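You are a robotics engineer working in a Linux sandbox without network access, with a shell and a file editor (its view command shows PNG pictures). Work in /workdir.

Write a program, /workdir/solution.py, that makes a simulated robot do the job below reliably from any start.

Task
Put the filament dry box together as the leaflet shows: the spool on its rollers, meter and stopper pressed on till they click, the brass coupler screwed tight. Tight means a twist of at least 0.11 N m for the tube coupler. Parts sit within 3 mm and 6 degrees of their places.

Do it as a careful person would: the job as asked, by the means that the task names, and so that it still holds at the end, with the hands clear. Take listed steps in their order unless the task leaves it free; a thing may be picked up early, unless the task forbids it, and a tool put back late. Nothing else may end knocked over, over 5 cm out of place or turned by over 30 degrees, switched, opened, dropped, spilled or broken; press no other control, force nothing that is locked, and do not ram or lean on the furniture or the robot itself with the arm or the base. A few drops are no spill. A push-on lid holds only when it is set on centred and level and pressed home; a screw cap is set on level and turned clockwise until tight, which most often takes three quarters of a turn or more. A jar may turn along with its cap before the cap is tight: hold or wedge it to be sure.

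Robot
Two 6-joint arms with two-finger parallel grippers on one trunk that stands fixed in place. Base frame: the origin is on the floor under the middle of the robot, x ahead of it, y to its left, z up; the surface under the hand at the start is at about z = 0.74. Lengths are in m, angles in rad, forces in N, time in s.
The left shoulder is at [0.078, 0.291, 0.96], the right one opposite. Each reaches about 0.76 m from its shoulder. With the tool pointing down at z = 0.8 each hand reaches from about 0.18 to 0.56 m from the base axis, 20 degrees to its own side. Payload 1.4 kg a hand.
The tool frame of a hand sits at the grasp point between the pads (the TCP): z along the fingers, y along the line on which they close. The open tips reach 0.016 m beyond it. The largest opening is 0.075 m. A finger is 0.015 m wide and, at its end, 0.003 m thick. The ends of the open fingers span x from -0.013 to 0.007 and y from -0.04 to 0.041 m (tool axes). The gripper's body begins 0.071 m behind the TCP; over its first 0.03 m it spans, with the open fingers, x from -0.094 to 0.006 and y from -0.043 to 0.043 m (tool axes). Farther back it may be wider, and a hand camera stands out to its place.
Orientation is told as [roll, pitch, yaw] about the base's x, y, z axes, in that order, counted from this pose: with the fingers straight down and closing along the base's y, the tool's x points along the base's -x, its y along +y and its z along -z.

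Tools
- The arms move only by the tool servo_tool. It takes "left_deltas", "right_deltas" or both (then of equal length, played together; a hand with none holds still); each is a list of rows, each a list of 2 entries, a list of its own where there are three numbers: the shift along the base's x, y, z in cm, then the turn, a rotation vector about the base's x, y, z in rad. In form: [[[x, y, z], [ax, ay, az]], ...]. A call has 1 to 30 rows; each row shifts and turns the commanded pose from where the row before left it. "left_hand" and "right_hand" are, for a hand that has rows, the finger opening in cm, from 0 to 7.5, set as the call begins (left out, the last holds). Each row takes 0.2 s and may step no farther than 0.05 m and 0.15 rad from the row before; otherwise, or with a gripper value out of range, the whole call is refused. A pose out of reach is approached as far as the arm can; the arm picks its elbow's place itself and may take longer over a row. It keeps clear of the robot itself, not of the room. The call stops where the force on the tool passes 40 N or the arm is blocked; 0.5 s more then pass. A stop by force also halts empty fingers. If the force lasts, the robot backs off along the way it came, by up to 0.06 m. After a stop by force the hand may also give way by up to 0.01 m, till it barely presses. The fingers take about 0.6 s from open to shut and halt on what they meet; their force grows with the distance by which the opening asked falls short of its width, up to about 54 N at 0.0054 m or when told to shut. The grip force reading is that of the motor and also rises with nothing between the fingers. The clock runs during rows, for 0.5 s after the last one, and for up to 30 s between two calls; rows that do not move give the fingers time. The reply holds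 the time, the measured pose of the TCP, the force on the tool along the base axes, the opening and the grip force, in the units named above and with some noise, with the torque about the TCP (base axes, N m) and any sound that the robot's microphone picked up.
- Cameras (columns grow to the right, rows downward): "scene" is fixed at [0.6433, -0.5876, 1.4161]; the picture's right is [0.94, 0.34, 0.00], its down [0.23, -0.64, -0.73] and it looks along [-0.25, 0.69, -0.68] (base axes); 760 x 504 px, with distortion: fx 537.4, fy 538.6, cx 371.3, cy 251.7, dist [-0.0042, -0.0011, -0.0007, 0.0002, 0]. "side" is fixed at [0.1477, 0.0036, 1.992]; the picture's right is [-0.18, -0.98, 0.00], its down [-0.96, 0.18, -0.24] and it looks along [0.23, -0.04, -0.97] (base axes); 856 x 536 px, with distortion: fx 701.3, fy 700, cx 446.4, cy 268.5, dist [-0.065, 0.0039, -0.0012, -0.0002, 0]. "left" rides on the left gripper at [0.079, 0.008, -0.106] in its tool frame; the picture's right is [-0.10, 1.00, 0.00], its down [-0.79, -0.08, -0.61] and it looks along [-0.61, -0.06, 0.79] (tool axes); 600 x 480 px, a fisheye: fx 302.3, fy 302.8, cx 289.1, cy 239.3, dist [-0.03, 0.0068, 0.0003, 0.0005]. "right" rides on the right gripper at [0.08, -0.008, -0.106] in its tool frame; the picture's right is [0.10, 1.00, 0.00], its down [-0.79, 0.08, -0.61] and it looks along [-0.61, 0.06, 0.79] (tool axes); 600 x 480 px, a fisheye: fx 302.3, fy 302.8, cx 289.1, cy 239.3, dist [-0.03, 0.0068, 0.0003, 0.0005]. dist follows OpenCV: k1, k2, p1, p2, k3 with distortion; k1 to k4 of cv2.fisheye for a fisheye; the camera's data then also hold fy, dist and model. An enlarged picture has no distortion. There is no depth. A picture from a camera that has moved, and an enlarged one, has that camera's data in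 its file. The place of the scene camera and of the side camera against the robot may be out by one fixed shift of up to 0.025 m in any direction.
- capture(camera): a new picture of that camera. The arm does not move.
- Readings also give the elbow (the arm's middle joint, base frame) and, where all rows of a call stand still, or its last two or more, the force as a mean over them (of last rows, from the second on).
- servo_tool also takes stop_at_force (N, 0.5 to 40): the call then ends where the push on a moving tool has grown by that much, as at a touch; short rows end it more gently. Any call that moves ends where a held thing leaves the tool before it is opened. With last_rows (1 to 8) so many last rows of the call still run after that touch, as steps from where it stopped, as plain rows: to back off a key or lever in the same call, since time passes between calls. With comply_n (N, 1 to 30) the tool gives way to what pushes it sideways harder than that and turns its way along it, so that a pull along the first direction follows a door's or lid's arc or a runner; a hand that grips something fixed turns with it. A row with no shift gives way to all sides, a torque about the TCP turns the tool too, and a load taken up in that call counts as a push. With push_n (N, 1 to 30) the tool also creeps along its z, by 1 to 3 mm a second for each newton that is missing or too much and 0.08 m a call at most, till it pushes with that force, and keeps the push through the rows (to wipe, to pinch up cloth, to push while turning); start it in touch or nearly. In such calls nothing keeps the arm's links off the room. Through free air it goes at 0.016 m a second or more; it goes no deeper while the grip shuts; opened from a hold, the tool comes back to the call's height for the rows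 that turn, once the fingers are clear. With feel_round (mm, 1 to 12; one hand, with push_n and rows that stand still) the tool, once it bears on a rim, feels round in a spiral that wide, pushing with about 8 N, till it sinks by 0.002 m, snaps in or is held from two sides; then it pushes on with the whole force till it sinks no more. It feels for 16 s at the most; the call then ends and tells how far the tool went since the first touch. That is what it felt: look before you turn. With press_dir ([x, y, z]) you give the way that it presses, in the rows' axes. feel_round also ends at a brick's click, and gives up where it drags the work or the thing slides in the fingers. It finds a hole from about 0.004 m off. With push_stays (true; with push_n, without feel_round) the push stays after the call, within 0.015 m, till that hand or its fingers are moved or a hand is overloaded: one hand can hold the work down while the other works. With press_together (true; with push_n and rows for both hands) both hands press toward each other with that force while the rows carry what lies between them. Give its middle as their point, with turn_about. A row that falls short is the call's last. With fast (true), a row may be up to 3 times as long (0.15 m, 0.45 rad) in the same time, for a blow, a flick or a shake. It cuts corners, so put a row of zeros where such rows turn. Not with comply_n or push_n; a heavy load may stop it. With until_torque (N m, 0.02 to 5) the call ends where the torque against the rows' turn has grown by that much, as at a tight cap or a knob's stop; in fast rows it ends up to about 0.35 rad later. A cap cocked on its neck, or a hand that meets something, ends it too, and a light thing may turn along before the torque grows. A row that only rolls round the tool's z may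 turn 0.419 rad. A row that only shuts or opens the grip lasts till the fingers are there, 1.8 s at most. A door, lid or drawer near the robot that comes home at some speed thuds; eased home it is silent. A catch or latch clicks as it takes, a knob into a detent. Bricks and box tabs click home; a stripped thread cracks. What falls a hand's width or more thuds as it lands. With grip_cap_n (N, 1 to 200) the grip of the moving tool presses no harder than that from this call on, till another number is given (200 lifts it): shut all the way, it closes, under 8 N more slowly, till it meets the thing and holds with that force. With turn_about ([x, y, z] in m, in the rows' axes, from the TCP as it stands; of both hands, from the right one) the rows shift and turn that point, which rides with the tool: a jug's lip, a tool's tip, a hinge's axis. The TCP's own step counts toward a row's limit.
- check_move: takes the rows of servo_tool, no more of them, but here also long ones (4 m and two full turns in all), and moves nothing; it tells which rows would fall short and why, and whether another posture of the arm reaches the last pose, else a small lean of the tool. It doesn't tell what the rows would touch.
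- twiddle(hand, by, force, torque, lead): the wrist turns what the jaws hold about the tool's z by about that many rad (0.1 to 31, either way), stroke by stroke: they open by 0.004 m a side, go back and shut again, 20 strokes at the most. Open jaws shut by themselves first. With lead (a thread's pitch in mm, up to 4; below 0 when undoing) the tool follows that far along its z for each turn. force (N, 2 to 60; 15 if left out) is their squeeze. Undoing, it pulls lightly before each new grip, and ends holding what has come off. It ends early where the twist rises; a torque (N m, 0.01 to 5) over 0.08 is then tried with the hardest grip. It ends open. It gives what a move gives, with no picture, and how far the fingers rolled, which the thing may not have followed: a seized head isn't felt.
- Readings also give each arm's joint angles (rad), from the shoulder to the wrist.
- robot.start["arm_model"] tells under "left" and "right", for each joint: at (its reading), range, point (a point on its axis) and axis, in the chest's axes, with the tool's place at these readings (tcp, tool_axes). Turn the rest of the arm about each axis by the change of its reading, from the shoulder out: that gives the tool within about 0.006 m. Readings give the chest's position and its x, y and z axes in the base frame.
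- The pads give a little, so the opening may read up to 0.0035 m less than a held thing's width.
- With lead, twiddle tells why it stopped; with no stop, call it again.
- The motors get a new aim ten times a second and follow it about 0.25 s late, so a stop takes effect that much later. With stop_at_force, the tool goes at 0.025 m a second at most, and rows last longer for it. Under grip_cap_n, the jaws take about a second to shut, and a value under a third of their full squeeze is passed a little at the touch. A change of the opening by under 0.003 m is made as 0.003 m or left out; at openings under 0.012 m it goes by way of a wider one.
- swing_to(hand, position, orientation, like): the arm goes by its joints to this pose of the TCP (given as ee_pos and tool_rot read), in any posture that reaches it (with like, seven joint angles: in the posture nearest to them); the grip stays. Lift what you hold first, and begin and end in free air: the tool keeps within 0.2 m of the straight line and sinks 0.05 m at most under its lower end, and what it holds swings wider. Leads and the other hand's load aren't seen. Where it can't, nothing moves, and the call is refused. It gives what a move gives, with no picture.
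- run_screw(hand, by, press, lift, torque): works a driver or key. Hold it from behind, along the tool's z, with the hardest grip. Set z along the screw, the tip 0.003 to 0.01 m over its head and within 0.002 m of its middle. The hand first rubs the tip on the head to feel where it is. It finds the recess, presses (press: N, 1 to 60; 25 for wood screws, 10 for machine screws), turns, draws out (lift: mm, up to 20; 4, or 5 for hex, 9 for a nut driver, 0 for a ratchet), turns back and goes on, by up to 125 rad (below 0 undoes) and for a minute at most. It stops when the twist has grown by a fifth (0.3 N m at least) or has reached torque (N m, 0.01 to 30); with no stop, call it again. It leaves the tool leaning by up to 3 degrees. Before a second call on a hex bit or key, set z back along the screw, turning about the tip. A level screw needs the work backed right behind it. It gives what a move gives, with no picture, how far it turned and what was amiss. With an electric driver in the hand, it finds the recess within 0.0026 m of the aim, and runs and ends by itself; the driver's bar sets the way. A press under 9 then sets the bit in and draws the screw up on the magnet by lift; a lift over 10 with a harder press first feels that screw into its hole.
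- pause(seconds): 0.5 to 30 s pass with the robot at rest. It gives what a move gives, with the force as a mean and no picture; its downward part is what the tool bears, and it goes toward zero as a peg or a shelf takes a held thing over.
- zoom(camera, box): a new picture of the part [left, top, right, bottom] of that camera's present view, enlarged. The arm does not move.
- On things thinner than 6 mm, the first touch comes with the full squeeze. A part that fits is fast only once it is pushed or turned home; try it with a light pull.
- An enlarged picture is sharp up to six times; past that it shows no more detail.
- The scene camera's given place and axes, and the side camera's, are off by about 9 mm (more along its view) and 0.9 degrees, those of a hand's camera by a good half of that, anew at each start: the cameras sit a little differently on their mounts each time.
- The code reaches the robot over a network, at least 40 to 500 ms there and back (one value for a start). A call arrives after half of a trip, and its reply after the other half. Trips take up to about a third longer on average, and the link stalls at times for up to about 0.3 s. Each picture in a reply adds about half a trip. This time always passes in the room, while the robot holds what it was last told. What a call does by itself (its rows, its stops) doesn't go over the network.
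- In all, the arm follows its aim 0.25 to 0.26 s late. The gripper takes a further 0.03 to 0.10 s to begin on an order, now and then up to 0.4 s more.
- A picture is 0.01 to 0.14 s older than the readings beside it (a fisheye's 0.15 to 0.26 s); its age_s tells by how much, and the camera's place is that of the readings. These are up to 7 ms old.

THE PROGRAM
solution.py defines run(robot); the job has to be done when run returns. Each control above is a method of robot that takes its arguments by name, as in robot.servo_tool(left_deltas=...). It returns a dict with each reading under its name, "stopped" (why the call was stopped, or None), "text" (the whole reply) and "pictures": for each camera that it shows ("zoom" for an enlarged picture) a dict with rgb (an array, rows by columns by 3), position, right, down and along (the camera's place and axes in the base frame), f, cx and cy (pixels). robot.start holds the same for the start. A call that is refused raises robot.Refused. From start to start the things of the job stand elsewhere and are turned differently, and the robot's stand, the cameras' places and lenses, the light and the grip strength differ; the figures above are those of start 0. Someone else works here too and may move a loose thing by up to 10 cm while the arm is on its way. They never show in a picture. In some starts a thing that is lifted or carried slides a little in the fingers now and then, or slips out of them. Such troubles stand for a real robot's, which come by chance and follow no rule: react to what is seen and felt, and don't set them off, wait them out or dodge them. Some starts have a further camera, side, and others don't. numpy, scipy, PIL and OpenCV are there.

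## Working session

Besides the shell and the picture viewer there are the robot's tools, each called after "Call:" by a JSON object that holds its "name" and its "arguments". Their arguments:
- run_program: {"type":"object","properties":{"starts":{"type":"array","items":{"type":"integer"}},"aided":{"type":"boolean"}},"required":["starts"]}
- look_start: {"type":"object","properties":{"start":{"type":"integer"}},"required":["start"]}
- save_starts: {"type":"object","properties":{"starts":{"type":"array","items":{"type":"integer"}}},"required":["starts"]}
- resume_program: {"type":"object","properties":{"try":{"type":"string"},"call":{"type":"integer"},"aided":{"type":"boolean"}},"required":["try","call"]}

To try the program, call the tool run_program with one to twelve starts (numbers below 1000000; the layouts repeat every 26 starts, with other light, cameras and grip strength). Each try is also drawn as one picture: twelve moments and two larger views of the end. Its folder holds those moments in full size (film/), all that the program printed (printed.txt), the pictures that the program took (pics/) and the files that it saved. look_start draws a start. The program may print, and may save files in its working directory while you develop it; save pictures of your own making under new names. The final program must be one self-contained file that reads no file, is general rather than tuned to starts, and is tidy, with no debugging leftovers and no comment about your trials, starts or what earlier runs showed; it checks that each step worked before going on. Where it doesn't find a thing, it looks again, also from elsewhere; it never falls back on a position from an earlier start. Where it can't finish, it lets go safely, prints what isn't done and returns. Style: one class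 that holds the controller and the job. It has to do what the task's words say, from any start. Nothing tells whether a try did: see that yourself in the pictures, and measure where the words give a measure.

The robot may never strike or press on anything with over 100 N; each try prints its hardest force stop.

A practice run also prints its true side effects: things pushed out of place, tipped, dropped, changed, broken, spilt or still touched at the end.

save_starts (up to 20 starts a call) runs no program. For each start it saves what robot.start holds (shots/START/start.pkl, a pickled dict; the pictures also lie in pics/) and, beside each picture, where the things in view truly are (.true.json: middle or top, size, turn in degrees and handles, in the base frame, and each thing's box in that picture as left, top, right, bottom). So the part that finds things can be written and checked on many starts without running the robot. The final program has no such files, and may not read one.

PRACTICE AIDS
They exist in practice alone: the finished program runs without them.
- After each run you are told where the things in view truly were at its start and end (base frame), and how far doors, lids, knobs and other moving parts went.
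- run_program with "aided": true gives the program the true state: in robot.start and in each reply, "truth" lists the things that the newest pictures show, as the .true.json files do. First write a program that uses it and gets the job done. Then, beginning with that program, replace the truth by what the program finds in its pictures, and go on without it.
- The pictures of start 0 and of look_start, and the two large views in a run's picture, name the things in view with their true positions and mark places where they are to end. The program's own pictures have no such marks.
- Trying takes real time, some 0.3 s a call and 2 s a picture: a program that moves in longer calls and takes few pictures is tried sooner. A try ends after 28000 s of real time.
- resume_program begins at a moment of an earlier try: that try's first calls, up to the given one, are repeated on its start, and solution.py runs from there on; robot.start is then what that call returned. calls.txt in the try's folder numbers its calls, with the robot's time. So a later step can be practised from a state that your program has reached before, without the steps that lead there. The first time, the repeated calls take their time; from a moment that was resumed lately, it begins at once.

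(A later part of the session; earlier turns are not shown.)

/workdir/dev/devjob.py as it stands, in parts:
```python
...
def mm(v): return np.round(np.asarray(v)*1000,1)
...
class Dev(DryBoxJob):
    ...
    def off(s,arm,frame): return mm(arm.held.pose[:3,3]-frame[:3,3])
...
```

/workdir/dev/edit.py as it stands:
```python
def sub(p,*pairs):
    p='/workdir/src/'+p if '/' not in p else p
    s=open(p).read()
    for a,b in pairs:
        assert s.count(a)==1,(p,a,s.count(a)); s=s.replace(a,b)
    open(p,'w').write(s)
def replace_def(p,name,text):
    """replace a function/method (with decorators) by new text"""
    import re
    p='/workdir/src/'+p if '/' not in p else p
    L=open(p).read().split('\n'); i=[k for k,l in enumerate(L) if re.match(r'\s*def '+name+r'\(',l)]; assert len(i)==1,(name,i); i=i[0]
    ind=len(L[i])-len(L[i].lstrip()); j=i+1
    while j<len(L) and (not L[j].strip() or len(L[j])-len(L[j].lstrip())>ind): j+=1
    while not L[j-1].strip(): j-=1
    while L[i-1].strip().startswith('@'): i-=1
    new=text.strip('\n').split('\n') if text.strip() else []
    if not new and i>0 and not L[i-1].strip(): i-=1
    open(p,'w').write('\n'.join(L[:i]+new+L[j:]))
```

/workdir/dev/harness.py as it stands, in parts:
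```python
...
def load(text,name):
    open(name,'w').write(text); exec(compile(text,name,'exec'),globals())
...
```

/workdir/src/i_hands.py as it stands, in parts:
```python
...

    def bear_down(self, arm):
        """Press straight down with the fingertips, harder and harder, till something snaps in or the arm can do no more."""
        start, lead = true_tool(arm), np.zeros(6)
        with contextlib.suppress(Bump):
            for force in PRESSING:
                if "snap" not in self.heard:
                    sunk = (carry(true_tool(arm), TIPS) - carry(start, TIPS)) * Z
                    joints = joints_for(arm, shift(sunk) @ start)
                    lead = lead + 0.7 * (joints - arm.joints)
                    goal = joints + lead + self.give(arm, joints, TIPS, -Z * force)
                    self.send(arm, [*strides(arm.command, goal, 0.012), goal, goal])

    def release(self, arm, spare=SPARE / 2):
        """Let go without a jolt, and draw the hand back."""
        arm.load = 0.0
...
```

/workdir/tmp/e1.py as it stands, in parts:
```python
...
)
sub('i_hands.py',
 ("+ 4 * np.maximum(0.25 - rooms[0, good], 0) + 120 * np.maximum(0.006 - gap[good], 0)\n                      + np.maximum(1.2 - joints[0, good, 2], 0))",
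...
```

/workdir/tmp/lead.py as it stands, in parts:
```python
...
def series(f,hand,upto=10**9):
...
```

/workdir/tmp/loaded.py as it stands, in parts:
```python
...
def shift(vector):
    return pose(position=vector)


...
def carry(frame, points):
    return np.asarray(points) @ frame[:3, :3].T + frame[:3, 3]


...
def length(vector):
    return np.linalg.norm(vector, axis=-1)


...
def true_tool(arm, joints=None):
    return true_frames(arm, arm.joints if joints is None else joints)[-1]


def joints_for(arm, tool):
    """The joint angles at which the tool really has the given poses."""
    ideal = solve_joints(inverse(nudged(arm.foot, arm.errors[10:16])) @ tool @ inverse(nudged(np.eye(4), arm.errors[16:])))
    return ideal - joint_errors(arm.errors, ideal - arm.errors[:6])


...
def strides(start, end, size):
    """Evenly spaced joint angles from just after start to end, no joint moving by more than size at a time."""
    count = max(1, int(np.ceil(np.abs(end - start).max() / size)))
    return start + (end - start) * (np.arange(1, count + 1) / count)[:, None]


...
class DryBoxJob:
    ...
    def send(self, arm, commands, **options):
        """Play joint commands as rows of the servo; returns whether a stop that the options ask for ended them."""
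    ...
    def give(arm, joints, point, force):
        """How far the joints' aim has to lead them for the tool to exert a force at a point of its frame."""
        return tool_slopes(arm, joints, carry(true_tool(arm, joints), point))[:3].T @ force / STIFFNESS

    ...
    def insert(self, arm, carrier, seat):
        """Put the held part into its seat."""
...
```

```bash
cd /workdir && for s in 6 7 10; do echo "== $s"; grep -E "press|TAKE (stopper|meter)|!!" runs/026_start$s/log.txt | cut -c1-190 | head -26; done; cat tmp/lead.py
```

```text
== 6
[41 104s] TAKE meter right cost 0.82 width 41 tilt 19 to board
[445 748s] TAKE stopper right cost 0.44 width 17 tilt 21 to hood
[479 803s]    press [0.1 0.2 0.3] [ 2.4 -1.9  0.2] F [4.4 2.7 3.3] T [-40.  70.  10.] lead [-10. -10.  -3.   6. -16.  10.]
[480 805s]    press [-0.5 -0.6 -0.9] [-1.3  1.5 -0.5] F [1.4 0.9 7.1] T [ 20. -20. -20.] lead [ 1. 45.  6. 39.  5. -1.]
[481 806s]    press [-1.1  0.  -1.9] [-1.9  3.4 -0.1] F [ 1.6  0.8 13.9] T [ 0. 20. 10.] lead [-1. 77. 34. 51.  9. -3.]
[482 808s]    press [-1.9 -1.1 -3.8] [ 0.1  3.7 -2.4] F [ 1.   0.4 20.9] T [ 10. -80. -30.] lead [  0. 115.  46.  71.  11.  -4.]
[483 810s]    press [-3.2 -1.5 -5.9] [-2.9  9.3 -2.1] F [-0.9 -0.4 23.7] T [  30. -180.    0.] lead [  0. 144.  64.  77.  14.  -6.]
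[484 812s]   !! ['heard: snap']
[484 812s]    press [ -3.9  -2.4 -11.4] [-8.3 21.4 -1.8] F [-0.3  0.2 28.6] T [  30. -100.  -70.] lead [  2. 161.  89.  75.  16.  -6.]
[485 814s]    press [ 0.3 -0.  -1.2] [ 6.2 -4.5 -0. ] F [-0.6 -0.2  2.8] T [-30. -20. -10.] lead [  1.  18. -12.  19.  -2.  -0.]
[489 819s] TAKE meter right cost 0.45 width 41 tilt 19 to hood
[562 911s]    press [0.4 1.4 0.3] [-1.9 -1.4  1. ] F [-0.7  4.5  8. ] T [140. 150. -30.] lead [-22.  28.  12. -21.  -3. -13.]
[563 914s]    press [-0.8  2.  -0.6] [-0.1  4.1  0.7] F [-1.7 -0.6  6.7] T [-10.  40.  40.] lead [-3. 39.  4. -0. 83. -2.]
[564 916s]    press [-0.8  3.2 -2.2] [2.5 5.6 4.5] F [-0.9 -1.6 11.8] T [-10.  40. -10.] lead [ -5.  66.  23.  -7. 147.   1.]
[565 919s]    press [-1.   2.5 -3.3] [ 4.7 10.7  2. ] F [ 0.5  0.1 19.2] T [ 50. 180. -10.] lead [ -4.  93.  49. -25. 206.   4.]
[566 921s]    press [-3.   2.4 -5.8] [ 2.2 16.7  4.9] F [ 1.5  0.7 24.7] T [ 10. 280. -20.] lead [ -6. 117.  62. -37. 255.   7.]
[567 923s]    press [ -3.8   2.6 -10.5] [-1.9 26.7  5.1] F [ 1.5  1.2 30.9] T [-30. 360. -20.] lead [ -8. 131.  86. -62. 303.   9.]
[568 925s]    press [ -3.5   2.  -11.7] [-0.9 24.1  8.5] F [ 0.6  1.9 36.7] T [ 40. 460.   0.] lead [ -8. 154. 109. -92. 340.  17.]
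[569 927s]    press [ 1.1 -0.9 -0.2] [ -7.7 -14.5   5.9] F [-3.3 -0.7  3.9] T [ 40.  50. -10.] lead [  0.  28. -22.  18.  20.  -3.]
[573 932s] TAKE meter right cost 0.01 width 41 tilt 4 to hood
[583 947s]    press [-0.1  0.   0. ] [-0.  0.  0.] F [-3.9 -1.5  0. ] T [50. 10. 10.] lead [ 10.  23. -35.  18. -14.   8.]
[584 949s]    press [-0.1  0.5 -0.7] [ 0.8 -0.1 -3. ] F [0.8 0.5 5.4] T [-40. -30.   0.] lead [-1. 40. -2. 10. 32. -8.]
[585 951s]    press [-0.6  0.4 -1.6] [ 1.7  4.3 -3.2] F [-0.4 -0.  10.5] T [ 10.  20. -30.] lead [ -1.  66.  22.   2.  56. -10.]
[586 953s]    press [-0.5  0.4 -2.2] [ 1.7  4.3 -3.3] F [ 1.   0.3 18.8] T [ 0. 10.  0.] lead [ -1.  93.  45.  -7.  80. -13.]
[587 954s]    press [-2.3  0.4 -4.4] [ 0.9 11.3 -1.1] F [ 0.3 -0.  23.3] T [-20.   0. -30.] lead [ -1. 114.  60. -15.  98. -14.]
[588 956s]   !! ['heard: snap']
== 7
[440 895s] TAKE stopper right cost 1.85 width 17 tilt 20 to hood
[492 983s]    press [-1.  -0.3  0. ] [ 0.9 -2.6  0.9] F [-1.9 -0.4  5.3] T [ 20.  30. -20.] lead [-11.  43.   2.  -3.  25. -16.]
[493 985s]    press [-2.5  0.5 -0.7] [1.7 2.6 4. ] F [ 2.5  3.1 10.2] T [ 0. 20. 10.] lead [-2. 45. 20. 24. 65.  3.]
[494 987s]    press [-3.2  0.4 -2. ] [-1.   4.   5.3] F [ 1.6  1.4 14.8] T [ 0.  0. 50.] lead [ -5.  82.  41.  38. 119.   4.]
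[495 989s]   !! ['heard: snap']
[495 989s]    press [-4.2 -0.2 -4.3] [-3.9  8.9  4.7] F [ 0.2  0.9 20.3] T [-50.   0.  30.] lead [ -7. 118.  63.  47. 171.   4.]
[496 990s]    press [-0.7 -0.1 -0.1] [ 4.2 -6.8  0.7] F [-0.3 -0.5  0.8] T [ 40.  50. -10.] lead [ 2.  3. -8. 11.  1.  1.]
[500 996s] TAKE meter left cost 0.84 width 41 tilt 9 to hood
[559 1083s]    press [-1.5  1.2 -0.3] [ 1.5 -1.8  2.4] F [-2.9 -0.1  4.5] T [ 90.  20. -50.] lead [ 15.  31.  21. -17. -24. -15.]
[560 1085s]    press [-2.4  0.4 -0.5] [-1.1  2.5  0.5] F [-0.8 -0.1  5.3] T [100. -40.   0.] lead [  2.  26.  35.  14. -52.  -3.]
[561 1087s]    press [-4.4 -0.9 -2.9] [-6.1 14.1 -1.7] F [-0.4  0.2 11.1] T [-20. -90. -30.] lead [  3.  56.  58.  19. -81.  -5.]
[562 1089s]    press [-4.8 -0.8 -4.2] [-6.1 14.1 -2.2] F [-0.7 -1.1 19.3] T [   0. -160.  -90.] lead [   4.   89.   87.   17. -114.   -8.]
[563 1091s]   !! ['heard: snap']
[563 1091s]    press [ -8.5  -1.3 -11.6] [-2.2 30.7 -6.2] F [ 0.6 -1.1 22.6] T [160. 240. -60.] lead [   7.  110.   98.   18. -134.  -11.]
[564 1092s]    press [-4.4  0.2 -6.1] [-3.8 10.9  2. ] F [-1.9  1.   1.1] T [180. 100.  10.] lead [ -2. -11.  12.   4.  -8.   3.]
[625 1238s]   !! ['stopped in row 26 (right hand): the torque grew by the amount asked.']
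[754 1575s]   !! ['stopped in row 21 (right hand): the torque grew by the amount asked.']
[756 1586s]   !! ['stopped in row 27 (right hand): the torque grew by the amount asked.']
[761 1604s]   !! ['right hand out of reach, approached as far as the arm can: row 1 (row 1: joint 4 at its end (1 is at the shoulder); short by 0.0 m and 0.052 rad)']
[803 1703s]   !! ['stopped in row 14 (right hand): the held thing left the tool.']
[834 1774s]   !! ['stopped in row 12 (right hand): the held thing left the tool.']
[955 2185s]   !! ['left hand out of reach, approached as far as the arm can: row 1 (row 1: joint 4 at its end (1 is at the shoulder); short by 0.011 m and 0.017 rad)']
== 10
[324 627s] TAKE stopper left cost 4.81 width 17 tilt 6 to board
[345 673s] TAKE stopper right cost 1.74 width 17 tilt 50 to hood
[378 734s]    press [-0.9 -0.2 -0.6] [-0.1 -2.4 -1.2] F [0.1 0.1 2.4] T [-10. -10.  50.] lead [-12.  20.  25. -17.   8.  16.]
[379 737s]    press [-1.4 -0.1 -2.3] [-1.4 -1.4 -3.5] F [-0.4  0.1  6. ] T [140. -10. -20.] lead [  -2.   39.   12.   15. -107.   -3.]
[380 740s]    press [-1.8  0.4 -4.1] [-6.1  1.1 -1.1] F [-1.5 -0.1 11.2] T [240.  20.   0.] lead [  -5.   72.   33.   13. -187.   -4.]
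[381 743s]    press [-1.3 -0.9 -5.7] [-10.    1.8  -3.1] F [-1.8  0.1 18.1] T [200.  40. -50.] lead [  -5.  104.   55.    9. -265.   -4.]
[382 745s]    press [-1.9 -2.7 -8.3] [-12.8   1.2  -0.9] F [-2.  -0.4 24. ] T [150.  20. -90.] lead [  -2.  131.   70.    5. -326.    1.]
[383 748s]    press [ -3.6  -1.5 -14.5] [-15.9  12.5   4.1] F [-0.7 -0.5 27.8] T [310. -10. -10.] lead [  -4.  150.   92.   -8. -387.    7.]
[384 750s]   !! ['stops so far: 1', 'stopped in row 6 (right hand): the arm was blocked (hand on something outside).']
[385 751s]    press [-0.6  1.  -1. ] [ 13.5 -20.4   5.8] F [-3.4 -0.6  2.2] T [  0. -60. -10.] lead [-1. -1. -4.  3. -1. -6.]
[386 752s]    press [-0.7  0.4 -1.2] [ 12.4 -19.    6.7] F [-2.7 -0.1  1.9] T [ 70. -60. -10.] lead [-0. -3. -2. -1.  0. -3.]
[387 755s]    press [ -1.7 -28.6  26.1] [3.9 3.4 4.5] F [-1.   0.7 -1.7] T [ 40.  10. -30.] lead [-11. -40. -33.  18.  10. -20.]
[388 755s] TAKE stopper right cost 0.23 width 17 tilt 19 to hood
[390 764s]    press [-1.9 -4.1 43. ] [ -397.  -1264.9  2229.6] F [ 2.1  0.4 -0.2] T [ 10.  40. -10.] lead [  14.   13. -132.  100.  -11.  -36.]
[392 766s]    press [-2.6  2.1 16.2] [ -367.1 -1247.6  2250.1] F [-1.5 -0.9  0.2] T [ 30.  50. -30.] lead [  10.   60. -134.  101.   -8.  -36.]
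[393 767s]    press [ 2.3  3.7 22.5] [ -384.8 -1267.3  2248. ] F [-4.2 -1.7 -1.7] T [ 30.  20. -70.] lead [  11.   61. -147.  116.  -10.  -33.]
[394 769s]    press [ 2.6  4.  23.3] [ -391.1 -1260.9  2235.6] F [-3.5 -2.  -1.7] T [ 30. -10.  10.] lead [  11.   61. -155.  129.   -6.   -6.]
[395 770s]    press [ 3.5  5.4 27.5] [ -389.3 -1272.4  2233.8] F [-2.9 -1.4 -1. ] T [-10. -30. -30.] lead [  11.   61. -150.  133.   18.  -39.]
[396 772s]    press [5.5 8.1 6.7] [ -348.6 -1241.6  2259.4] F [-4.8 -2.2 -1.3] T [ 60. -20.   0.] lead [  14.   67. -153.  130.  -10.  -33.]
[398 775s]    press [ 5.7 11.4  4.7] [ -346.4 -1233.6  2253.6] F [-4.9 -2.7 -1.4] T [ 40. -40.  60.] lead [  11.   64. -145.  125.   -7.   -6.]
[399 776s]    press [ 5.7 10.4  4.3] [ -346.8 -1228.9  2259.4] F [-3.4 -1.9 -1. ] T [ 50.   0. -50.] lead [  11.   66. -143.  126.  -10.  -33.]
[400 778s]    press [5.5 9.  2.5] [ -344.7 -1218.9  2264.4] F [-3.4 -1.8 -0.4] T [ 50.  10. -20.] lead [  11.   60. -141.  122.   -5.  -30.]
[401 779s]    press [-0.1 -0.1 -0.1] [-1.  -0.8 -0.4] F [-3.2 -1.6  0.1] T [ 60. -70. -40.] lead [  11.   61. -143.  123.   -3.  -31.]
[402 783s]    press [ 0.4 -0.8 -2.2] [  7.3 -28.4  -2.9] F [ 0.9  0.1 13. ] T [-80.  60.  50.] lead [  1.  86. -65. 108.   3. -15.]
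[403 785s]   !! ['heard: snap', 'stops so far: 1']
[403 785s]    press [ 0.3 -1.6 -4.6] [  1.2 -17.5  -4.2] F [-3.7 -1.4 15.2] T [30.  0. 30.] lead [  2. 130. -61. 143.   3. -16.]
import sys; sys.path.insert(0,'/workdir/dev')
from devjob import *
def series(f,hand,upto=10**9):
    d=pickle.load(open(f+'/tape.pkl','rb')); job=DryBoxJob(Record(start=d['start'])); arm=job.arms[hand=='right']
    C=job.reported_tool(d['start'],hand); qprev=arm.reading; rows=[]; seg=0; sense=np.zeros(6); cprev=qprev
    for i,(n,k,r) in enumerate(d['log'],1):
        if i>upto: break
        if isinstance(r,str) or n in('capture','zoom'): continue
        T=job.reported_tool(r,hand); q=solve_joints(inverse(arm.foot)@T)
        if n=='swing_to' and k['hand']==hand or r.get('stopped') and hand in r['stopped']: C=T; seg+=1; continue
        if hand+'_deltas' not in k: continue
        for s,a in k[hand+'_deltas']: C=nudged(C,np.r_[np.array(s)/100,a])
        c=solve_joints(inverse(arm.foot)@C); J=tool_slopes(arm,q,T[:3,3])
        F=np.r_[r.get(hand+'_mean force',r[hand+'_ft_force']),r[hand+'_wrist_torque']]
        rows.append(Record(i=i,seg=seg,q=q,c=c,J=J,tau=-J.T@F,dq=q-qprev,n=len(k[hand+'_deltas']),open=r[hand+'_opening'],F=F,off=between(T,C),qr=np.array(r[hand+'_joint angles']))); qprev=q
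    return rows
if __name__=='__main__':
  for f,hand in (('runs/026_start10','right'),('runs/026_start7','right'),('runs/026_start7','left'),('runs/026_start5','left'),('runs/026_start6','right')):
    R=[r for r in series(f,hand) if r.seg==0 and np.abs(r.c-r.q).max()<0.09]
    L=np.array([r.c-r.q for r in R]); tau=np.array([r.tau for r in R]); Ji=np.array([np.linalg.inv(r.J) for r in R])
    # lead = tau/K + Jinv @ offset
    A=np.concatenate([tau[:,:,None]*np.eye(6),Ji],2).reshape(-1,12); y=L.ravel(); w=np.ones(len(y))
    for _ in range(5):
        x=np.linalg.lstsq(A*w[:,None],y*w,rcond=None)[0]; e=y-A@x; w=1/np.sqrt(1+(e/0.005)**2)
    print(f[-7:],hand,len(R),'K',1/x[:6],'off',mm(x[6:]),'res',mm(1.5*np.median(np.abs(e.reshape(-1,6)),0)),'lead rms',mm(L.std(0)))
```

```bash
cd /workdir && cat > tmp/l2.py <<'EOF'
import sys; sys.path.insert(0,'/workdir/tmp')
from lead import *
import re
for f in sorted(glob.glob('runs/02[3-6]*')):
  if not os.path.exists(f+'/tape.pkl'): continue
  d=pickle.load(open(f+'/tape.pkl','rb'))
  for hand in('left','right'):
    try: R=series(f,hand)
    except Exception as e: continue
    big=[r for r in R if r.F[2]>26]
    for r in big: print(f[5:],hand,r.i,'F',r.F[:3],'off',mm(r.off).round(),round(length(r.off[:3])*1000),round(length(r.off[3:])*1000),'lead',mm(r.c-r.q).round())
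  for i,(n,k,r) in enumerate(d['log'],1):
    if not isinstance(r,str) and r.get('stopped') and 'torque' not in r['stopped']:
        rows=k.get('left_deltas') or k.get('right_deltas'); print('  STOP',f[5:],i,r['stopped'][:90],len(rows or []),np.sum([a for a,b in rows],0).round(1) if rows else '')
EOF
python3 tmp/l2.py 2>&1 | cut -c1-200 | head -50
```

```text
025_start12 right 308 F [-0.2 -0.3 26.8] off [ -3.  -5. -57. -27.  74.   2.] 58 79 lead [  -7.  117.   74. -112.   -8.   -9.]
026_start10 right 383 F [-0.7 -0.5 27.8] off [ -44.  -55. -123. -403.  197.   37.] 141 450 lead [  -2.  150.   92.   -8. -385.    5.]
026_start10 right 449 F [ 0.6  1.9 31.1] off [ -65.  -14. -102.  -81.  381.   -4.] 121 389 lead [  8. 170.  53.  94. 227.  -4.]
026_start10 right 598 F [-1.6  1.6 32.7] off [ -68.  -22. -114.  -30.  400.  -22.] 135 402 lead [ -8. 133. 133.  24. 283.  14.]
026_start10 right 618 F [-0.5  0.2 28.9] off [-56. -19. -92. -71. 304. -26.] 110 314 lead [ -1. 121. 128.  21. 161.  15.]
026_start10 right 638 F [ 0.   0.6 29.4] off [ -60.  -11. -100.  -23.  345.   -8.] 116 345 lead [ -1. 121. 123.   6. 238.  -4.]
  STOP 026_start10 384 stopped in row 6 (right hand): the arm was blocked (hand on something outside); the comman 6 [-0.8 -0.8 -2.1]
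  STOP 026_start10 450 stopped in row 4 (right hand): the arm was blocked (hand on something outside); the comman 6 [-1.  -0.4 -2. ]
  STOP 026_start10 599 stopped in row 4 (right hand): the arm was blocked (hand on something outside); the comman 6 [-1.1 -0.6 -2. ]
  STOP 026_start10 619 stopped in row 5 (right hand): the arm was blocked (hand on something outside); the comman 6 [-1.  -0.5 -1.9]
  STOP 026_start10 841 stopped in row 27 (right hand): the force on the tool passed its limit at 51 N (the readin 30 [-20.9   0.7 -16. ]
  STOP 026_start10 848 stopped in row 26 (right hand): the force on the tool passed its limit at 44 N (the readin 30 [ -4.7   0.2 -17.1]
  STOP 026_start10 853 stopped in row 11 (right hand): the force on the tool passed its limit at 43 N (the readin 17 [ -1.8   5.  -18.6]
  STOP 026_start10 858 stopped in row 7 (right hand): the force on the tool passed its limit at 46 N (the reading 12 [ -1.8   6.  -19. ]
026_start5 left 578 F [ 1.  -0.5 28.3] off [-10.  32. -81. 183.  97.  14.] 88 208 lead [ 10. 143.  88. -51. 106.  -8.]
026_start5 left 625 F [-1.6  0.6 29.7] off [ -75.   52. -118.  242.  374.   11.] 149 446 lead [  7. 174. 118. 152.  32.   6.]
026_start6 right 484 F [-0.3  0.2 28.6] off [ -54.  -24.  -86. -129.  299.    7.] 104 326 lead [  1. 161.  89.  75.  14.  -4.]
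026_start6 right 567 F [ 1.5  1.2 30.9] off [-46.  22. -93. 187. 277. -49.] 106 338 lead [ -5. 131.  86. -62. 301.   8.]
026_start6 right 568 F [ 0.6  1.9 36.7] off [ -54.   25. -109.  212.  305.  -63.] 124 377 lead [ -5. 154. 109. -92. 338.  16.]
026_start6 right 588 F [ 1.3  0.3 28.5] off [-32.   9. -71.  50. 212.  -4.] 79 218 lead [ -2. 134.  77. -25. 115. -12.]
  STOP 026_start7 803 stopped in row 14 (right hand): the held thing left the tool; the commanded pose is now th 24 [-16.   -2.7 -16.6]
  STOP 026_start7 834 stopped in row 12 (right hand): the held thing left the tool; the commanded pose is now th 14 [ -2.9   3.8 -12.5]
```

```bash
cd /workdir && cat > tmp/l3.py <<'EOF'
import sys; sys.path.insert(0,'/workdir/tmp')
from lead import *
f='runs/026_start10'; d=pickle.load(open(f+'/tape.pkl','rb'))
R=series(f,'right')
for r in R:
    if r.F[2]>17 and r.i<700: print(r.i,r.n,'F',r.F[:3],'off',round(length(r.off[:3])*1000),round(length(r.off[3:])*1000),'moved',mm(r.J@r.dq)[:3],'dt',round(d['log'][r.i-1][2]['t']-d['log'][r.i-2][2]['t'],2),'lead',mm(r.c-r.q).round())
for i in (384,450,599,619):
    r=d['log'][i-1][2]; print(i,r['t']-d['log'][i-2][2]['t'],r['right_ft_force'],mm(np.subtract(r['right_ee_pos'],d['log'][i-2][2]['right_ee_pos'])),r['stopped'])
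EOF
python3 tmp/l3.py 2>&1 | cut -c1-260; grep -E "snap|TAKE (stopper|meter)|blocked" runs/026_start10/log.txt | cut -c1-120
```

```text
381 9 F [-1.8  0.1 18.1] off 98 310 moved [ 0.5 -1.2 -1.6] dt 2.6 lead [  -2.  104.   55.    9. -262.   -3.]
382 8 F [-2.  -0.4 24. ] off 121 384 moved [-0.7 -1.3 -2.7] dt 2.6 lead [  -1.  131.   70.    5. -324.    1.]
383 8 F [-0.7 -0.5 27.8] off 141 450 moved [-1.2  0.9 -6.2] dt 2.4 lead [  -2.  150.   92.   -8. -385.    5.]
447 7 F [-0.1  0.6 20. ] off 81 278 moved [-0.4  0.5 -1.5] dt 2.2 lead [  8. 121.  11. 102. 148.  -6.]
448 6 F [-0.6 -1.  24.9] off 102 334 moved [-1.2 -0.9 -3.1] dt 2.0 lead [  8. 146.  33.  97. 188.  -6.]
449 6 F [ 0.6  1.9 31.1] off 121 389 moved [-0.8 -0.1 -5.6] dt 2.2 lead [  8. 170.  53.  94. 227.  -4.]
596 8 F [-1.1 -0.6 19.6] off 88 274 moved [-0.1  0.2 -2. ] dt 2.4 lead [ -6.  86.  76.  36. 192.   6.]
597 7 F [-1.3 -0.1 25.2] off 110 336 moved [-1.1 -1.  -4.6] dt 2.2 lead [ -7. 107. 104.  31. 236.  10.]
598 6 F [-1.6  1.6 32.7] off 135 402 moved [-0.2  0.2 -4.7] dt 2.0 lead [ -8. 133. 133.  24. 283.  14.]
616 6 F [-0.9 -0.5 19.6] off 71 209 moved [-1.3  0.6 -1.6] dt 2.0 lead [ -1.  78.  78.  26. 105.   9.]
617 5 F [ 0.3  1.3 25.6] off 92 262 moved [-0.3 -1.4 -2.7] dt 1.8 lead [ -1.  98. 110.  19. 133.  11.]
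618 6 F [-0.5  0.2 28.9] off 110 314 moved [-1.2 -0.7 -6. ] dt 2.0 lead [ -1. 121. 128.  21. 161.  15.]
636 7 F [-2.1 -2.6 18.4] off 76 230 moved [ 0.4 -0.6 -2. ] dt 2.1 lead [  0.  81.  69.  18. 157.  -4.]
637 6 F [-1.5 -1.1 24. ] off 98 291 moved [-0.9 -0.2 -2.6] dt 2.0 lead [ -1. 104.  97.  11. 199.  -4.]
638 6 F [ 0.   0.6 29.4] off 116 345 moved [-0.7 -0.2 -6.7] dt 2.0 lead [ -1. 121. 123.   6. 238.  -4.]
384 1.8999999999999773 [-0.5, -1.9, 4.4] [ 2.   1.7 11.7] stopped in row 6 (right hand): the arm was blocked (hand on something outside); the commanded pose is now the measured one
450 1.5 [-0.6, 0.1, 4.5] [ 3.8  0.2 12.5] stopped in row 4 (right hand): the arm was blocked (hand on something outside); the commanded pose is now the measured one
599 1.5 [-2.2, -1.5, 5.2] [ 2.6  0.2 13. ] stopped in row 4 (right hand): the arm was blocked (hand on something outside); the commanded pose is now the measured one
619 1.7000000000000455 [-2.1, -0.7, 4.2] [ 3.3  0.6 12.7] stopped in row 5 (right hand): the arm was blocked (hand on something outside); the commanded pose is now the measured one
[324 627s] TAKE stopper left cost 4.81 width 17 tilt 6 to board
[345 673s] TAKE stopper right cost 1.74 width 17 tilt 50 to hood
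[384 750s]   !! ['stops so far: 1', 'stopped in row 6 (right hand): the arm was blocked (hand on something outside).']
Trying again: the right arm was stopped (stopped in row 6 (right hand): the arm was blocked (hand on something outside);
[388 755s] TAKE stopper right cost 0.23 width 17 tilt 19 to hood
[403 785s]   !! ['heard: snap', 'stops so far: 1']
[408 792s] TAKE meter right cost 0.50 width 41 tilt 18 to hood
[450 860s]   !! ['stops so far: 2', 'stopped in row 4 (right hand): the arm was blocked (hand on something outside).']
Trying again: the right arm was stopped (stopped in row 4 (right hand): the arm was blocked (hand on something outside);
[454 865s] TAKE meter right cost 0.58 width 41 tilt 21 to hood
[599 1042s]   !! ['stops so far: 3', 'stopped in row 4 (right hand): the arm was blocked (hand on something outside).']
Trying again: the right arm was stopped (stopped in row 4 (right hand): the arm was blocked (hand on something outside);
[603 1047s] TAKE meter right cost 0.28 width 41 tilt 13 to hood
[619 1075s]   !! ['stops so far: 4', 'stopped in row 5 (right hand): the arm was blocked (hand on something outside).']
Trying again: the right arm was stopped (stopped in row 5 (right hand): the arm was blocked (hand on something outside);
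[623 1080s] TAKE meter right cost 0.34 width 41 tilt 20 to hood
[638 1107s]   !! ['heard: snap', 'stops so far: 4']
```

```bash
cd /workdir && python3 - <<'EOF'
import sys; sys.path.insert(0,'/workdir/dev')
from edit import *
replace_def('i_hands.py','bear_down','''
    def bear_down(self, arm):
        """Press straight down with the fingertips, harder and harder, till something snaps in."""
        start, lead = true_tool(arm), np.zeros(6)
        for force in PRESSING:
            if "snap" in self.heard:
                break
            sunk = (carry(true_tool(arm), TIPS) - carry(start, TIPS)) * Z
            joints = joints_for(arm, shift(sunk) @ start)
            lead = lead + 0.5 * (joints - arm.joints)
            goal = joints + lead + self.give(arm, joints, TIPS, -Z * force)
            with contextlib.suppress(Bump):
                self.send(arm, [*strides(arm.command, goal, 0.002 * force), goal, goal])
''')
EOF
cat src/[a-j]*.py > tmp/all.py && python3 -m pyflakes tmp/all.py 2>&1 | head
```

```text
python3.13: No module named pyflakes
```

Call:
{"name": "run_program", "arguments": {"starts": [11,15,17,18,19,20], "aided": true}}

```text
start 11: the program ran to its end; ended at 220 s after 77 calls; force stops 0; side effects: none; picture: runs/027_start11/film.png
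truly, at the start (base frame, m): roller base middle [0.536, 0.006, 0.76], turned -85.0 degrees; spool roller middle [0.469, -0.174, 0.756], turned -164.0 degrees; desiccant cartridge middle [0.335, -0.005, 0.775], turned 146.0 degrees; spool roller middle [0.551, -0.318, 0.75], turned -119.0 degrees; desiccant cartridge middle [0.284, 0.133, 0.751], turned 44.0 degrees; sample spool middle [0.537, -0.19, 0.809], turned -91.0 degrees; clear hood middle [0.492, 0.217, 0.829], turned -1.0 degrees; humidity meter middle [0.301, -0.083, 0.752], turned 133.0 degrees; outlet stopper middle [0.296, -0.181, 0.748], turned -84.0 degrees; tube coupler middle [0.377, 0.293, 0.755], turned -80.0 degrees; roller rest middle [0.381, -0.181, 0.752], turned -91.0 degrees; dry box kit board middle [0.462, 0.012, 0.743], turned -91.0 degrees; spool cradle middle [0.537, -0.19, 0.753], turned -91.0 degrees; folded blue t-shirt middle [0.455, 0.445, 0.771], turned -89.0 degrees; folded blue t-shirt middle [0.465, 0.449, 0.75], turned -91.0 degrees
truly, at the end (base frame, m): roller base middle [0.536, 0.006, 0.76], turned -85.0 degrees; spool roller middle [0.469, -0.174, 0.756], turned -164.0 degrees; desiccant cartridge middle [0.335, -0.005, 0.775], turned 146.0 degrees; spool roller middle [0.551, -0.318, 0.75], turned -119.0 degrees; desiccant cartridge middle [0.284, 0.133, 0.751], turned 44.0 degrees; sample spool middle [0.537, -0.19, 0.809], turned -91.0 degrees; clear hood middle [0.492, 0.217, 0.829], turned -1.0 degrees; humidity meter middle [0.301, -0.083, 0.752], turned 133.0 degrees; outlet stopper middle [0.296, -0.181, 0.748], turned -84.0 degrees; tube coupler middle [0.377, 0.293, 0.755], turned -80.0 degrees; folded blue t-shirt middle [0.455, 0.445, 0.771], turned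 -89.0 degrees; blue t-shirt middle [0.488, -0.499, 0.777], its own corners (two of the hem, then the upper outer ends) [[0.464, -0.528, 0.745], [0.475, -0.469, 0.745], [0.458, -0.41, 0.745], [0.534, -0.545, 0.745]], the middle of its top edge [0.502, -0.472, 0.804], 19% lying open; shirt basket middle [0.48, -0.49, 0.77], turned -90.0 degrees; folded blue t-shirt middle [0.465, 0.449, 0.75], turned -91.0 degrees; roller rest middle [0.381, -0.181, 0.752], turned -91.0 degrees

start 15: the program ran to its end; ended at 227 s after 79 calls; force stops 0; side effects: none; picture: runs/027_start15/film.png
truly, at the start (base frame, m): roller base middle [0.44, 0.0, 0.76], turned -90.0 degrees; spool roller middle [0.441, -0.323, 0.75], turned -63.0 degrees; desiccant cartridge middle [0.534, 0.032, 0.775], turned -9.0 degrees; spool roller middle [0.351, -0.333, 0.75], turned 102.0 degrees; desiccant cartridge middle [0.343, -0.105, 0.775], turned 134.0 degrees; sample spool middle [0.49, -0.2, 0.809], turned -90.0 degrees; clear hood middle [0.478, 0.206, 0.829], turned -6.0 degrees; humidity meter middle [0.246, 0.175, 0.752], turned -99.0 degrees; outlet stopper middle [0.267, 0.098, 0.754], turned 20.0 degrees; tube coupler middle [0.391, 0.294, 0.752], turned -23.0 degrees; roller rest middle [0.334, -0.195, 0.752], turned -90.0 degrees; dry box kit board middle [0.41, 0.0, 0.743], turned -90.0 degrees; spool cradle middle [0.49, -0.2, 0.753], turned -90.0 degrees; folded blue t-shirt middle [0.405, 0.445, 0.771], turned -89.0 degrees; folded blue t-shirt middle [0.415, 0.449, 0.75], turned -91.0 degrees; dry box leaflet middle [0.718, 0.007, 0.873], turned -92.0 degrees
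truly, at the end (base frame, m): roller base middle [0.44, 0.0, 0.76], turned -90.0 degrees; spool roller middle [0.441, -0.323, 0.75], turned -63.0 degrees; desiccant cartridge middle [0.534, 0.032, 0.775], turned -9.0 degrees; spool roller middle [0.351, -0.333, 0.75], turned 102.0 degrees; desiccant cartridge middle [0.343, -0.105, 0.775], turned 134.0 degrees; sample spool middle [0.49, -0.2, 0.809], turned -90.0 degrees; clear hood middle [0.478, 0.206, 0.829], turned -6.0 degrees; humidity meter middle [0.246, 0.175, 0.752], turned -99.0 degrees; outlet stopper middle [0.267, 0.098, 0.754], turned 20.0 degrees; tube coupler middle [0.391, 0.294, 0.752], turned -23.0 degrees; folded blue t-shirt middle [0.405, 0.445, 0.771], turned -89.0 degrees; blue t-shirt middle [0.438, -0.499, 0.777], its own corners (two of the hem, then the upper outer ends) [[0.414, -0.528, 0.745], [0.425, -0.469, 0.745], [0.408, -0.41, 0.745], [0.484, -0.545, 0.745]], the middle of its top edge [0.452, -0.472, 0.804], 19% lying open; folded blue t-shirt middle [0.415, 0.449, 0.75], turned -91.0 degrees; shirt basket middle [0.43, -0.49, 0.77], turned -90.0 degrees; roller rest middle [0.334, -0.195, 0.752], turned -90.0 degrees; spool cradle middle [0.49, -0.2, 0.753], turned -90.0 degrees

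start 17: the program ran to its end; ended at 235 s after 80 calls; force stops 0; side effects: none; picture: runs/027_start17/film.png
truly, at the start (base frame, m): roller base middle [0.446, -0.18, 0.76], turned -88.0 degrees; spool roller middle [0.422, -0.342, 0.756], turned 164.0 degrees; desiccant cartridge middle [0.25, -0.246, 0.772], turned -54.0 degrees; spool roller middle [0.376, -0.48, 0.753], turned 15.0 degrees; desiccant cartridge middle [0.538, -0.094, 0.775], turned -155.0 degrees; sample spool middle [0.504, -0.378, 0.809], turned -88.0 degrees; clear hood middle [0.433, 0.025, 0.829], turned 2.0 degrees; humidity meter middle [0.254, 0.059, 0.753], turned -87.0 degrees; outlet stopper middle [0.273, -0.125, 0.754], turned -75.0 degrees; tube coupler middle [0.505, -0.043, 0.755], turned 76.0 degrees; roller rest middle [0.348, -0.378, 0.752], turned -88.0 degrees; dry box kit board middle [0.416, -0.181, 0.743], turned -88.0 degrees; spool cradle middle [0.504, -0.378, 0.753], turned -88.0 degrees; folded blue t-shirt middle [0.405, 0.295, 0.771], turned -89.0 degrees; folded blue t-shirt middle [0.415, 0.3, 0.75], turned -91.0 degrees
truly, at the end (base frame, m): roller base middle [0.446, -0.18, 0.76], turned -88.0 degrees; spool roller middle [0.422, -0.342, 0.756], turned 164.0 degrees; desiccant cartridge middle [0.25, -0.246, 0.772], turned -54.0 degrees; spool roller middle [0.376, -0.48, 0.753], turned 15.0 degrees; desiccant cartridge middle [0.538, -0.094, 0.775], turned -155.0 degrees; sample spool middle [0.504, -0.378, 0.809], turned -88.0 degrees; clear hood middle [0.433, 0.025, 0.829], turned 2.0 degrees; humidity meter middle [0.254, 0.059, 0.753], turned -87.0 degrees; outlet stopper middle [0.273, -0.125, 0.754], turned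 -75.0 degrees; tube coupler middle [0.505, -0.043, 0.755], turned 76.0 degrees; roller rest middle [0.348, -0.378, 0.752], turned -88.0 degrees; blue t-shirt middle [0.438, -0.649, 0.777], its own corners (two of the hem, then the upper outer ends) [[0.414, -0.678, 0.745], [0.425, -0.619, 0.745], [0.408, -0.56, 0.745], [0.484, -0.695, 0.745]], the middle of its top edge [0.452, -0.622, 0.804], 19% lying open; shirt basket middle [0.43, -0.64, 0.77], turned -90.0 degrees; folded blue t-shirt middle [0.405, 0.295, 0.771], turned -89.0 degrees; folded blue t-shirt middle [0.415, 0.3, 0.75], turned -91.0 degrees; spool cradle middle [0.504, -0.378, 0.753], turned -88.0 degrees

start 18: the program ran to its end; ended at 210 s after 76 calls; force stops 0; side effects: none; picture: runs/027_start18/film.png
truly, at the start (base frame, m): roller base middle [0.402, 0.027, 0.76], turned 175.0 degrees; spool roller middle [0.351, -0.209, 0.756], turned -4.0 degrees; desiccant cartridge middle [0.261, -0.117, 0.775], turned 136.0 degrees; spool roller middle [0.235, -0.319, 0.754], turned -3.0 degrees; desiccant cartridge middle [0.246, 0.076, 0.775], turned 35.0 degrees; sample spool middle [0.423, -0.366, 0.8], turned 85.0 degrees; clear hood middle [0.376, 0.171, 0.829], turned -2.0 degrees; humidity meter middle [0.222, 0.158, 0.754], turned 165.0 degrees; outlet stopper middle [0.433, 0.237, 0.754], turned -61.0 degrees; tube coupler middle [0.222, 0.231, 0.755], turned 73.0 degrees; dry box kit board middle [0.345, -0.034, 0.743], turned -92.0 degrees; roller rest middle [0.264, -0.226, 0.752], turned -92.0 degrees; spool cradle middle [0.42, -0.236, 0.753], turned -92.0 degrees; folded blue t-shirt middle [0.355, 0.395, 0.771], turned -89.0 degrees; folded blue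 t-shirt middle [0.365, 0.399, 0.75], turned -91.0 degrees; dry box leaflet middle [0.678, -0.029, 0.873], turned -82.0 degrees
truly, at the end (base frame, m): roller base middle [0.402, 0.027, 0.76], turned 175.0 degrees; spool roller middle [0.351, -0.209, 0.756], turned -4.0 degrees; desiccant cartridge middle [0.261, -0.117, 0.775], turned 136.0 degrees; spool roller middle [0.235, -0.319, 0.754], turned -3.0 degrees; desiccant cartridge middle [0.246, 0.076, 0.775], turned 35.0 degrees; sample spool middle [0.423, -0.366, 0.8], turned 85.0 degrees; clear hood middle [0.376, 0.171, 0.829], turned -2.0 degrees; humidity meter middle [0.222, 0.158, 0.754], turned 165.0 degrees; outlet stopper middle [0.433, 0.237, 0.754], turned -61.0 degrees; tube coupler middle [0.222, 0.231, 0.755], turned 73.0 degrees; folded blue t-shirt middle [0.355, 0.395, 0.771], turned -89.0 degrees; blue t-shirt middle [0.388, -0.553, 0.776], its own corners (two of the hem, then the upper outer ends) [[0.364, -0.581, 0.745], [0.375, -0.522, 0.745], [0.359, -0.463, 0.745], [0.433, -0.598, 0.745]], the middle of its top edge [0.402, -0.526, 0.804], 19% lying open; shirt basket middle [0.38, -0.543, 0.77], turned -91.0 degrees; folded blue t-shirt middle [0.365, 0.399, 0.75], turned -91.0 degrees; roller rest middle [0.264, -0.226, 0.752], turned -92.0 degrees; spool cradle middle [0.42, -0.236, 0.753], turned -92.0 degrees

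start 19: the program ran to its end; ended at 207 s after 76 calls; force stops 0; side effects: none; picture: runs/027_start19/film.png
truly, at the start (base frame, m): roller base middle [0.385, -0.014, 0.76], turned -76.0 degrees; spool roller middle [0.284, -0.216, 0.759], turned -90.0 degrees; desiccant cartridge middle [0.5, 0.052, 0.775], turned 99.0 degrees; spool roller middle [0.284, -0.276, 0.759], turned -90.0 degrees; desiccant cartridge middle [0.483, -0.123, 0.775], turned -1.0 degrees; sample spool middle [0.366, -0.37, 0.8], turned -90.0 degrees; clear hood middle [0.385, 0.155, 0.829], turned 0.0 degrees; humidity meter middle [0.205, -0.308, 0.753], turned 30.0 degrees; outlet stopper middle [0.366, 0.233, 0.754], turned -3.0 degrees; tube coupler middle [0.314, 0.242, 0.753], turned 152.0 degrees; folded blue t-shirt middle [0.355, 0.395, 0.771], turned -89.0 degrees; folded blue t-shirt middle [0.365, 0.399, 0.75], turned -91.0 degrees; dry box kit board middle [0.36, -0.05, 0.743], turned -90.0 degrees; roller rest middle [0.284, -0.245, 0.752], turned -90.0 degrees; spool cradle middle [0.44, -0.25, 0.753], turned -90.0 degrees; dry box leaflet middle [0.683, 0.0, 0.873], turned -85.0 degrees
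truly, at the end (base frame, m): roller base middle [0.385, -0.014, 0.76], turned -76.0 degrees; spool roller middle [0.284, -0.216, 0.759], turned -90.0 degrees; desiccant cartridge middle [0.5, 0.052, 0.775], turned 99.0 degrees; spool roller middle [0.284, -0.276, 0.759], turned -90.0 degrees; desiccant cartridge middle [0.483, -0.123, 0.775], turned -1.0 degrees; sample spool middle [0.366, -0.37, 0.8], turned -90.0 degrees; clear hood middle [0.385, 0.155, 0.829], turned 0.0 degrees; humidity meter middle [0.205, -0.308, 0.753], turned 30.0 degrees; outlet stopper middle [0.366, 0.233, 0.754], turned -3.0 degrees; tube coupler middle [0.314, 0.242, 0.753], turned 152.0 degrees; blue t-shirt middle [0.388, -0.554, 0.776], its own corners (two of the hem, then the upper outer ends) [[0.364, -0.583, 0.745], [0.374, -0.524, 0.745], [0.358, -0.465, 0.745], [0.434, -0.599, 0.745]], the middle of its top edge [0.402, -0.527, 0.803], 19% lying open; folded blue t-shirt middle [0.355, 0.395, 0.771], turned -89.0 degrees; shirt basket middle [0.38, -0.545, 0.77], turned -90.0 degrees; folded blue t-shirt middle [0.365, 0.399, 0.75], turned -91.0 degrees; roller rest middle [0.284, -0.245, 0.752], turned -90.0 degrees; spool cradle middle [0.44, -0.25, 0.753], turned -90.0 degrees

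start 20: the program ran to its end; ended at 217 s after 76 calls; force stops 0; side effects: none; picture: runs/027_start20/film.png
truly, at the start (base frame, m): roller base middle [0.48, -0.106, 0.76], turned -92.0 degrees; spool roller middle [0.369, -0.269, 0.759], turned -92.0 degrees; desiccant cartridge middle [0.35, 0.109, 0.775], turned -103.0 degrees; spool roller middle [0.354, -0.333, 0.758], turned 1.0 degrees; desiccant cartridge middle [0.362, -0.065, 0.775], turned 97.0 degrees; sample spool middle [0.511, -0.415, 0.802], turned 126.0 degrees; clear hood middle [0.512, 0.091, 0.829], turned 3.0 degrees; humidity meter middle [0.591, -0.175, 0.754], turned 176.0 degrees; outlet stopper middle [0.282, 0.002, 0.748], turned -91.0 degrees; tube coupler middle [0.323, 0.037, 0.755], turned 88.0 degrees; roller rest middle [0.368, -0.298, 0.752], turned -92.0 degrees; dry box kit board middle [0.45, -0.106, 0.743], turned -92.0 degrees; folded blue t-shirt middle [0.455, 0.345, 0.771], turned -89.0 degrees; blue t-shirt middle [0.488, -0.602, 0.776], its own corners (two of the hem, then the upper outer ends) [[0.464, -0.63, 0.745], [0.475, -0.571, 0.745], [0.459, -0.512, 0.745], [0.534, -0.647, 0.745]], the middle of its top edge [0.502, -0.576, 0.804], 19% lying open; shirt basket middle [0.48, -0.591, 0.77], turned -90.0 degrees; folded blue t-shirt middle [0.465, 0.349, 0.75], turned -91.0 degrees
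truly, at the end (base frame, m): roller base middle [0.48, -0.106, 0.76], turned -92.0 degrees; spool roller middle [0.369, -0.269, 0.759], turned -92.0 degrees; desiccant cartridge middle [0.35, 0.109, 0.775], turned -103.0 degrees; spool roller middle [0.354, -0.333, 0.758], turned 1.0 degrees; desiccant cartridge middle [0.362, -0.065, 0.775], turned 97.0 degrees; sample spool middle [0.511, -0.415, 0.802], turned 126.0 degrees; clear hood middle [0.512, 0.091, 0.829], turned 3.0 degrees; humidity meter middle [0.591, -0.175, 0.754], turned 176.0 degrees; outlet stopper middle [0.282, 0.002, 0.748], turned -91.0 degrees; tube coupler middle [0.323, 0.037, 0.755], turned 88.0 degrees; blue t-shirt middle [0.488, -0.602, 0.776], its own corners (two of the hem, then the upper outer ends) [[0.464, -0.63, 0.745], [0.475, -0.571, 0.745], [0.459, -0.512, 0.745], [0.534, -0.647, 0.745]], the middle of its top edge [0.502, -0.576, 0.804], 19% lying open; roller rest middle [0.368, -0.298, 0.752], turned -92.0 degrees; shirt basket middle [0.48, -0.591, 0.77], turned -90.0 degrees; folded blue t-shirt middle [0.455, 0.345, 0.771], turned -89.0 degrees; folded blue t-shirt middle [0.465, 0.349, 0.75], turned -91.0 degrees; spool cradle middle [0.526, -0.291, 0.753], turned -96.0 degrees
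```

```bash
cd /workdir && for s in 11 15 17 18 19 20; do cp runs/027_start$s/state_survey.pkl states/$s.pkl; done; tail -25 runs/027_start15/log.txt | cut -c1-200
```

```text
    cand coupler 1 levels 3s [(41, 71, [387, 289, 751]), (39, 67, [387, 289, 750]), (38, 65, [387, 289, 751])]
    cand roller 1 levels 3s [(47, 84, [437, -326, 751]), (47, 82, [347, -337, 751]), (43, 66, [435, -326, 752])]
    cand roller 1 levels 3s [(47, 82, [347, -337, 751]), (46, 66, [346, -337, 751]), (12, 33, [337, 414, 768])]
    cand cartridge 1 levels 6s [(46, 85, [530, 28, 774]), (40, 82, [338, -109, 775]), (45, 82, [530, 28, 774])]
    cand cartridge 1 levels 5s [(40, 82, [338, -109, 775]), (40, 75, [338, -109, 775]), (24, 61, [334, -100, 775])]
    cand board 1 levels 5s [(51, 73, [406, -4, 740]), (18, 36, [406, -226, 740]), (12, 30, [240, -4, 740])]
[40 103s] checkpoint survey
    cand hood 1 levels 3s [(42, 83, [475, 203, 745]), (37, 77, [475, 203, 744]), (6, 40, [470, 198, 747])]
    cand hood 1 levels 3s [(34, 78, [475, 204, 744]), (30, 73, [475, 204, 744]), (6, 40, [473, 209, 747])]
    cand leaflet 1 levels 5s [(55, 84, [618, 7, 744]), (56, 77, [618, 7, 744]), (35, 61, [637, 16, 741])]
    cand spool 1 levels 5s [(47, 83, [486, -203, 807]), (48, 81, [486, -203, 808]), (20, 51, [479, -203, 811])]
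    cand basket 1 levels 2s [(36, 58, [427, -492, 740]), (25, 53, [427, -496, 740]), (13, 35, [446, -533, 740])]
    cand meter 1 levels 3s [(69, 114, [240, 173, 751]), (59, 99, [240, 173, 752]), (57, 98, [240, 173, 752])]
    cand stopper 1 levels 3s [(66, 108, [262, 96, 754]), (56, 95, [262, 96, 753]), (55, 94, [261, 96, 754])]
    cand coupler 1 levels 4s [(28, 58, [384, 291, 751]), (28, 55, [386, 291, 752]), (27, 53, [384, 292, 752])]
    cand roller 1 levels 4s [(65, 106, [438, -325, 751]), (63, 88, [438, -325, 751]), (13, 36, [359, 416, 763])]
    cand roller 1 levels 5s [(59, 99, [347, -336, 751]), (62, 86, [347, -336, 751]), (19, 42, [325, -157, 750])]
    cand cartridge 1 levels 8s [(34, 74, [530, 30, 774]), (33, 71, [530, 30, 774]), (32, 67, [527, 30, 773])]
    cand cartridge 1 levels 7s [(35, 76, [339, -108, 775]), (33, 68, [339, -108, 775]), (18, 54, [333, -101, 776])]
    cand board 1 levels 6s [(59, 80, [406, -3, 739]), (22, 42, [406, -228, 740]), (16, 36, [243, -2, 740])]
[79 227s] checkpoint survey
Giving up: the base and its board were not found.
Not done: roller 1, roller 2, cartridge 1, cartridge 2, spool, hood, stopper, meter, coupler.
[79 227s] checkpoint end
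CPU 125.240148886
```

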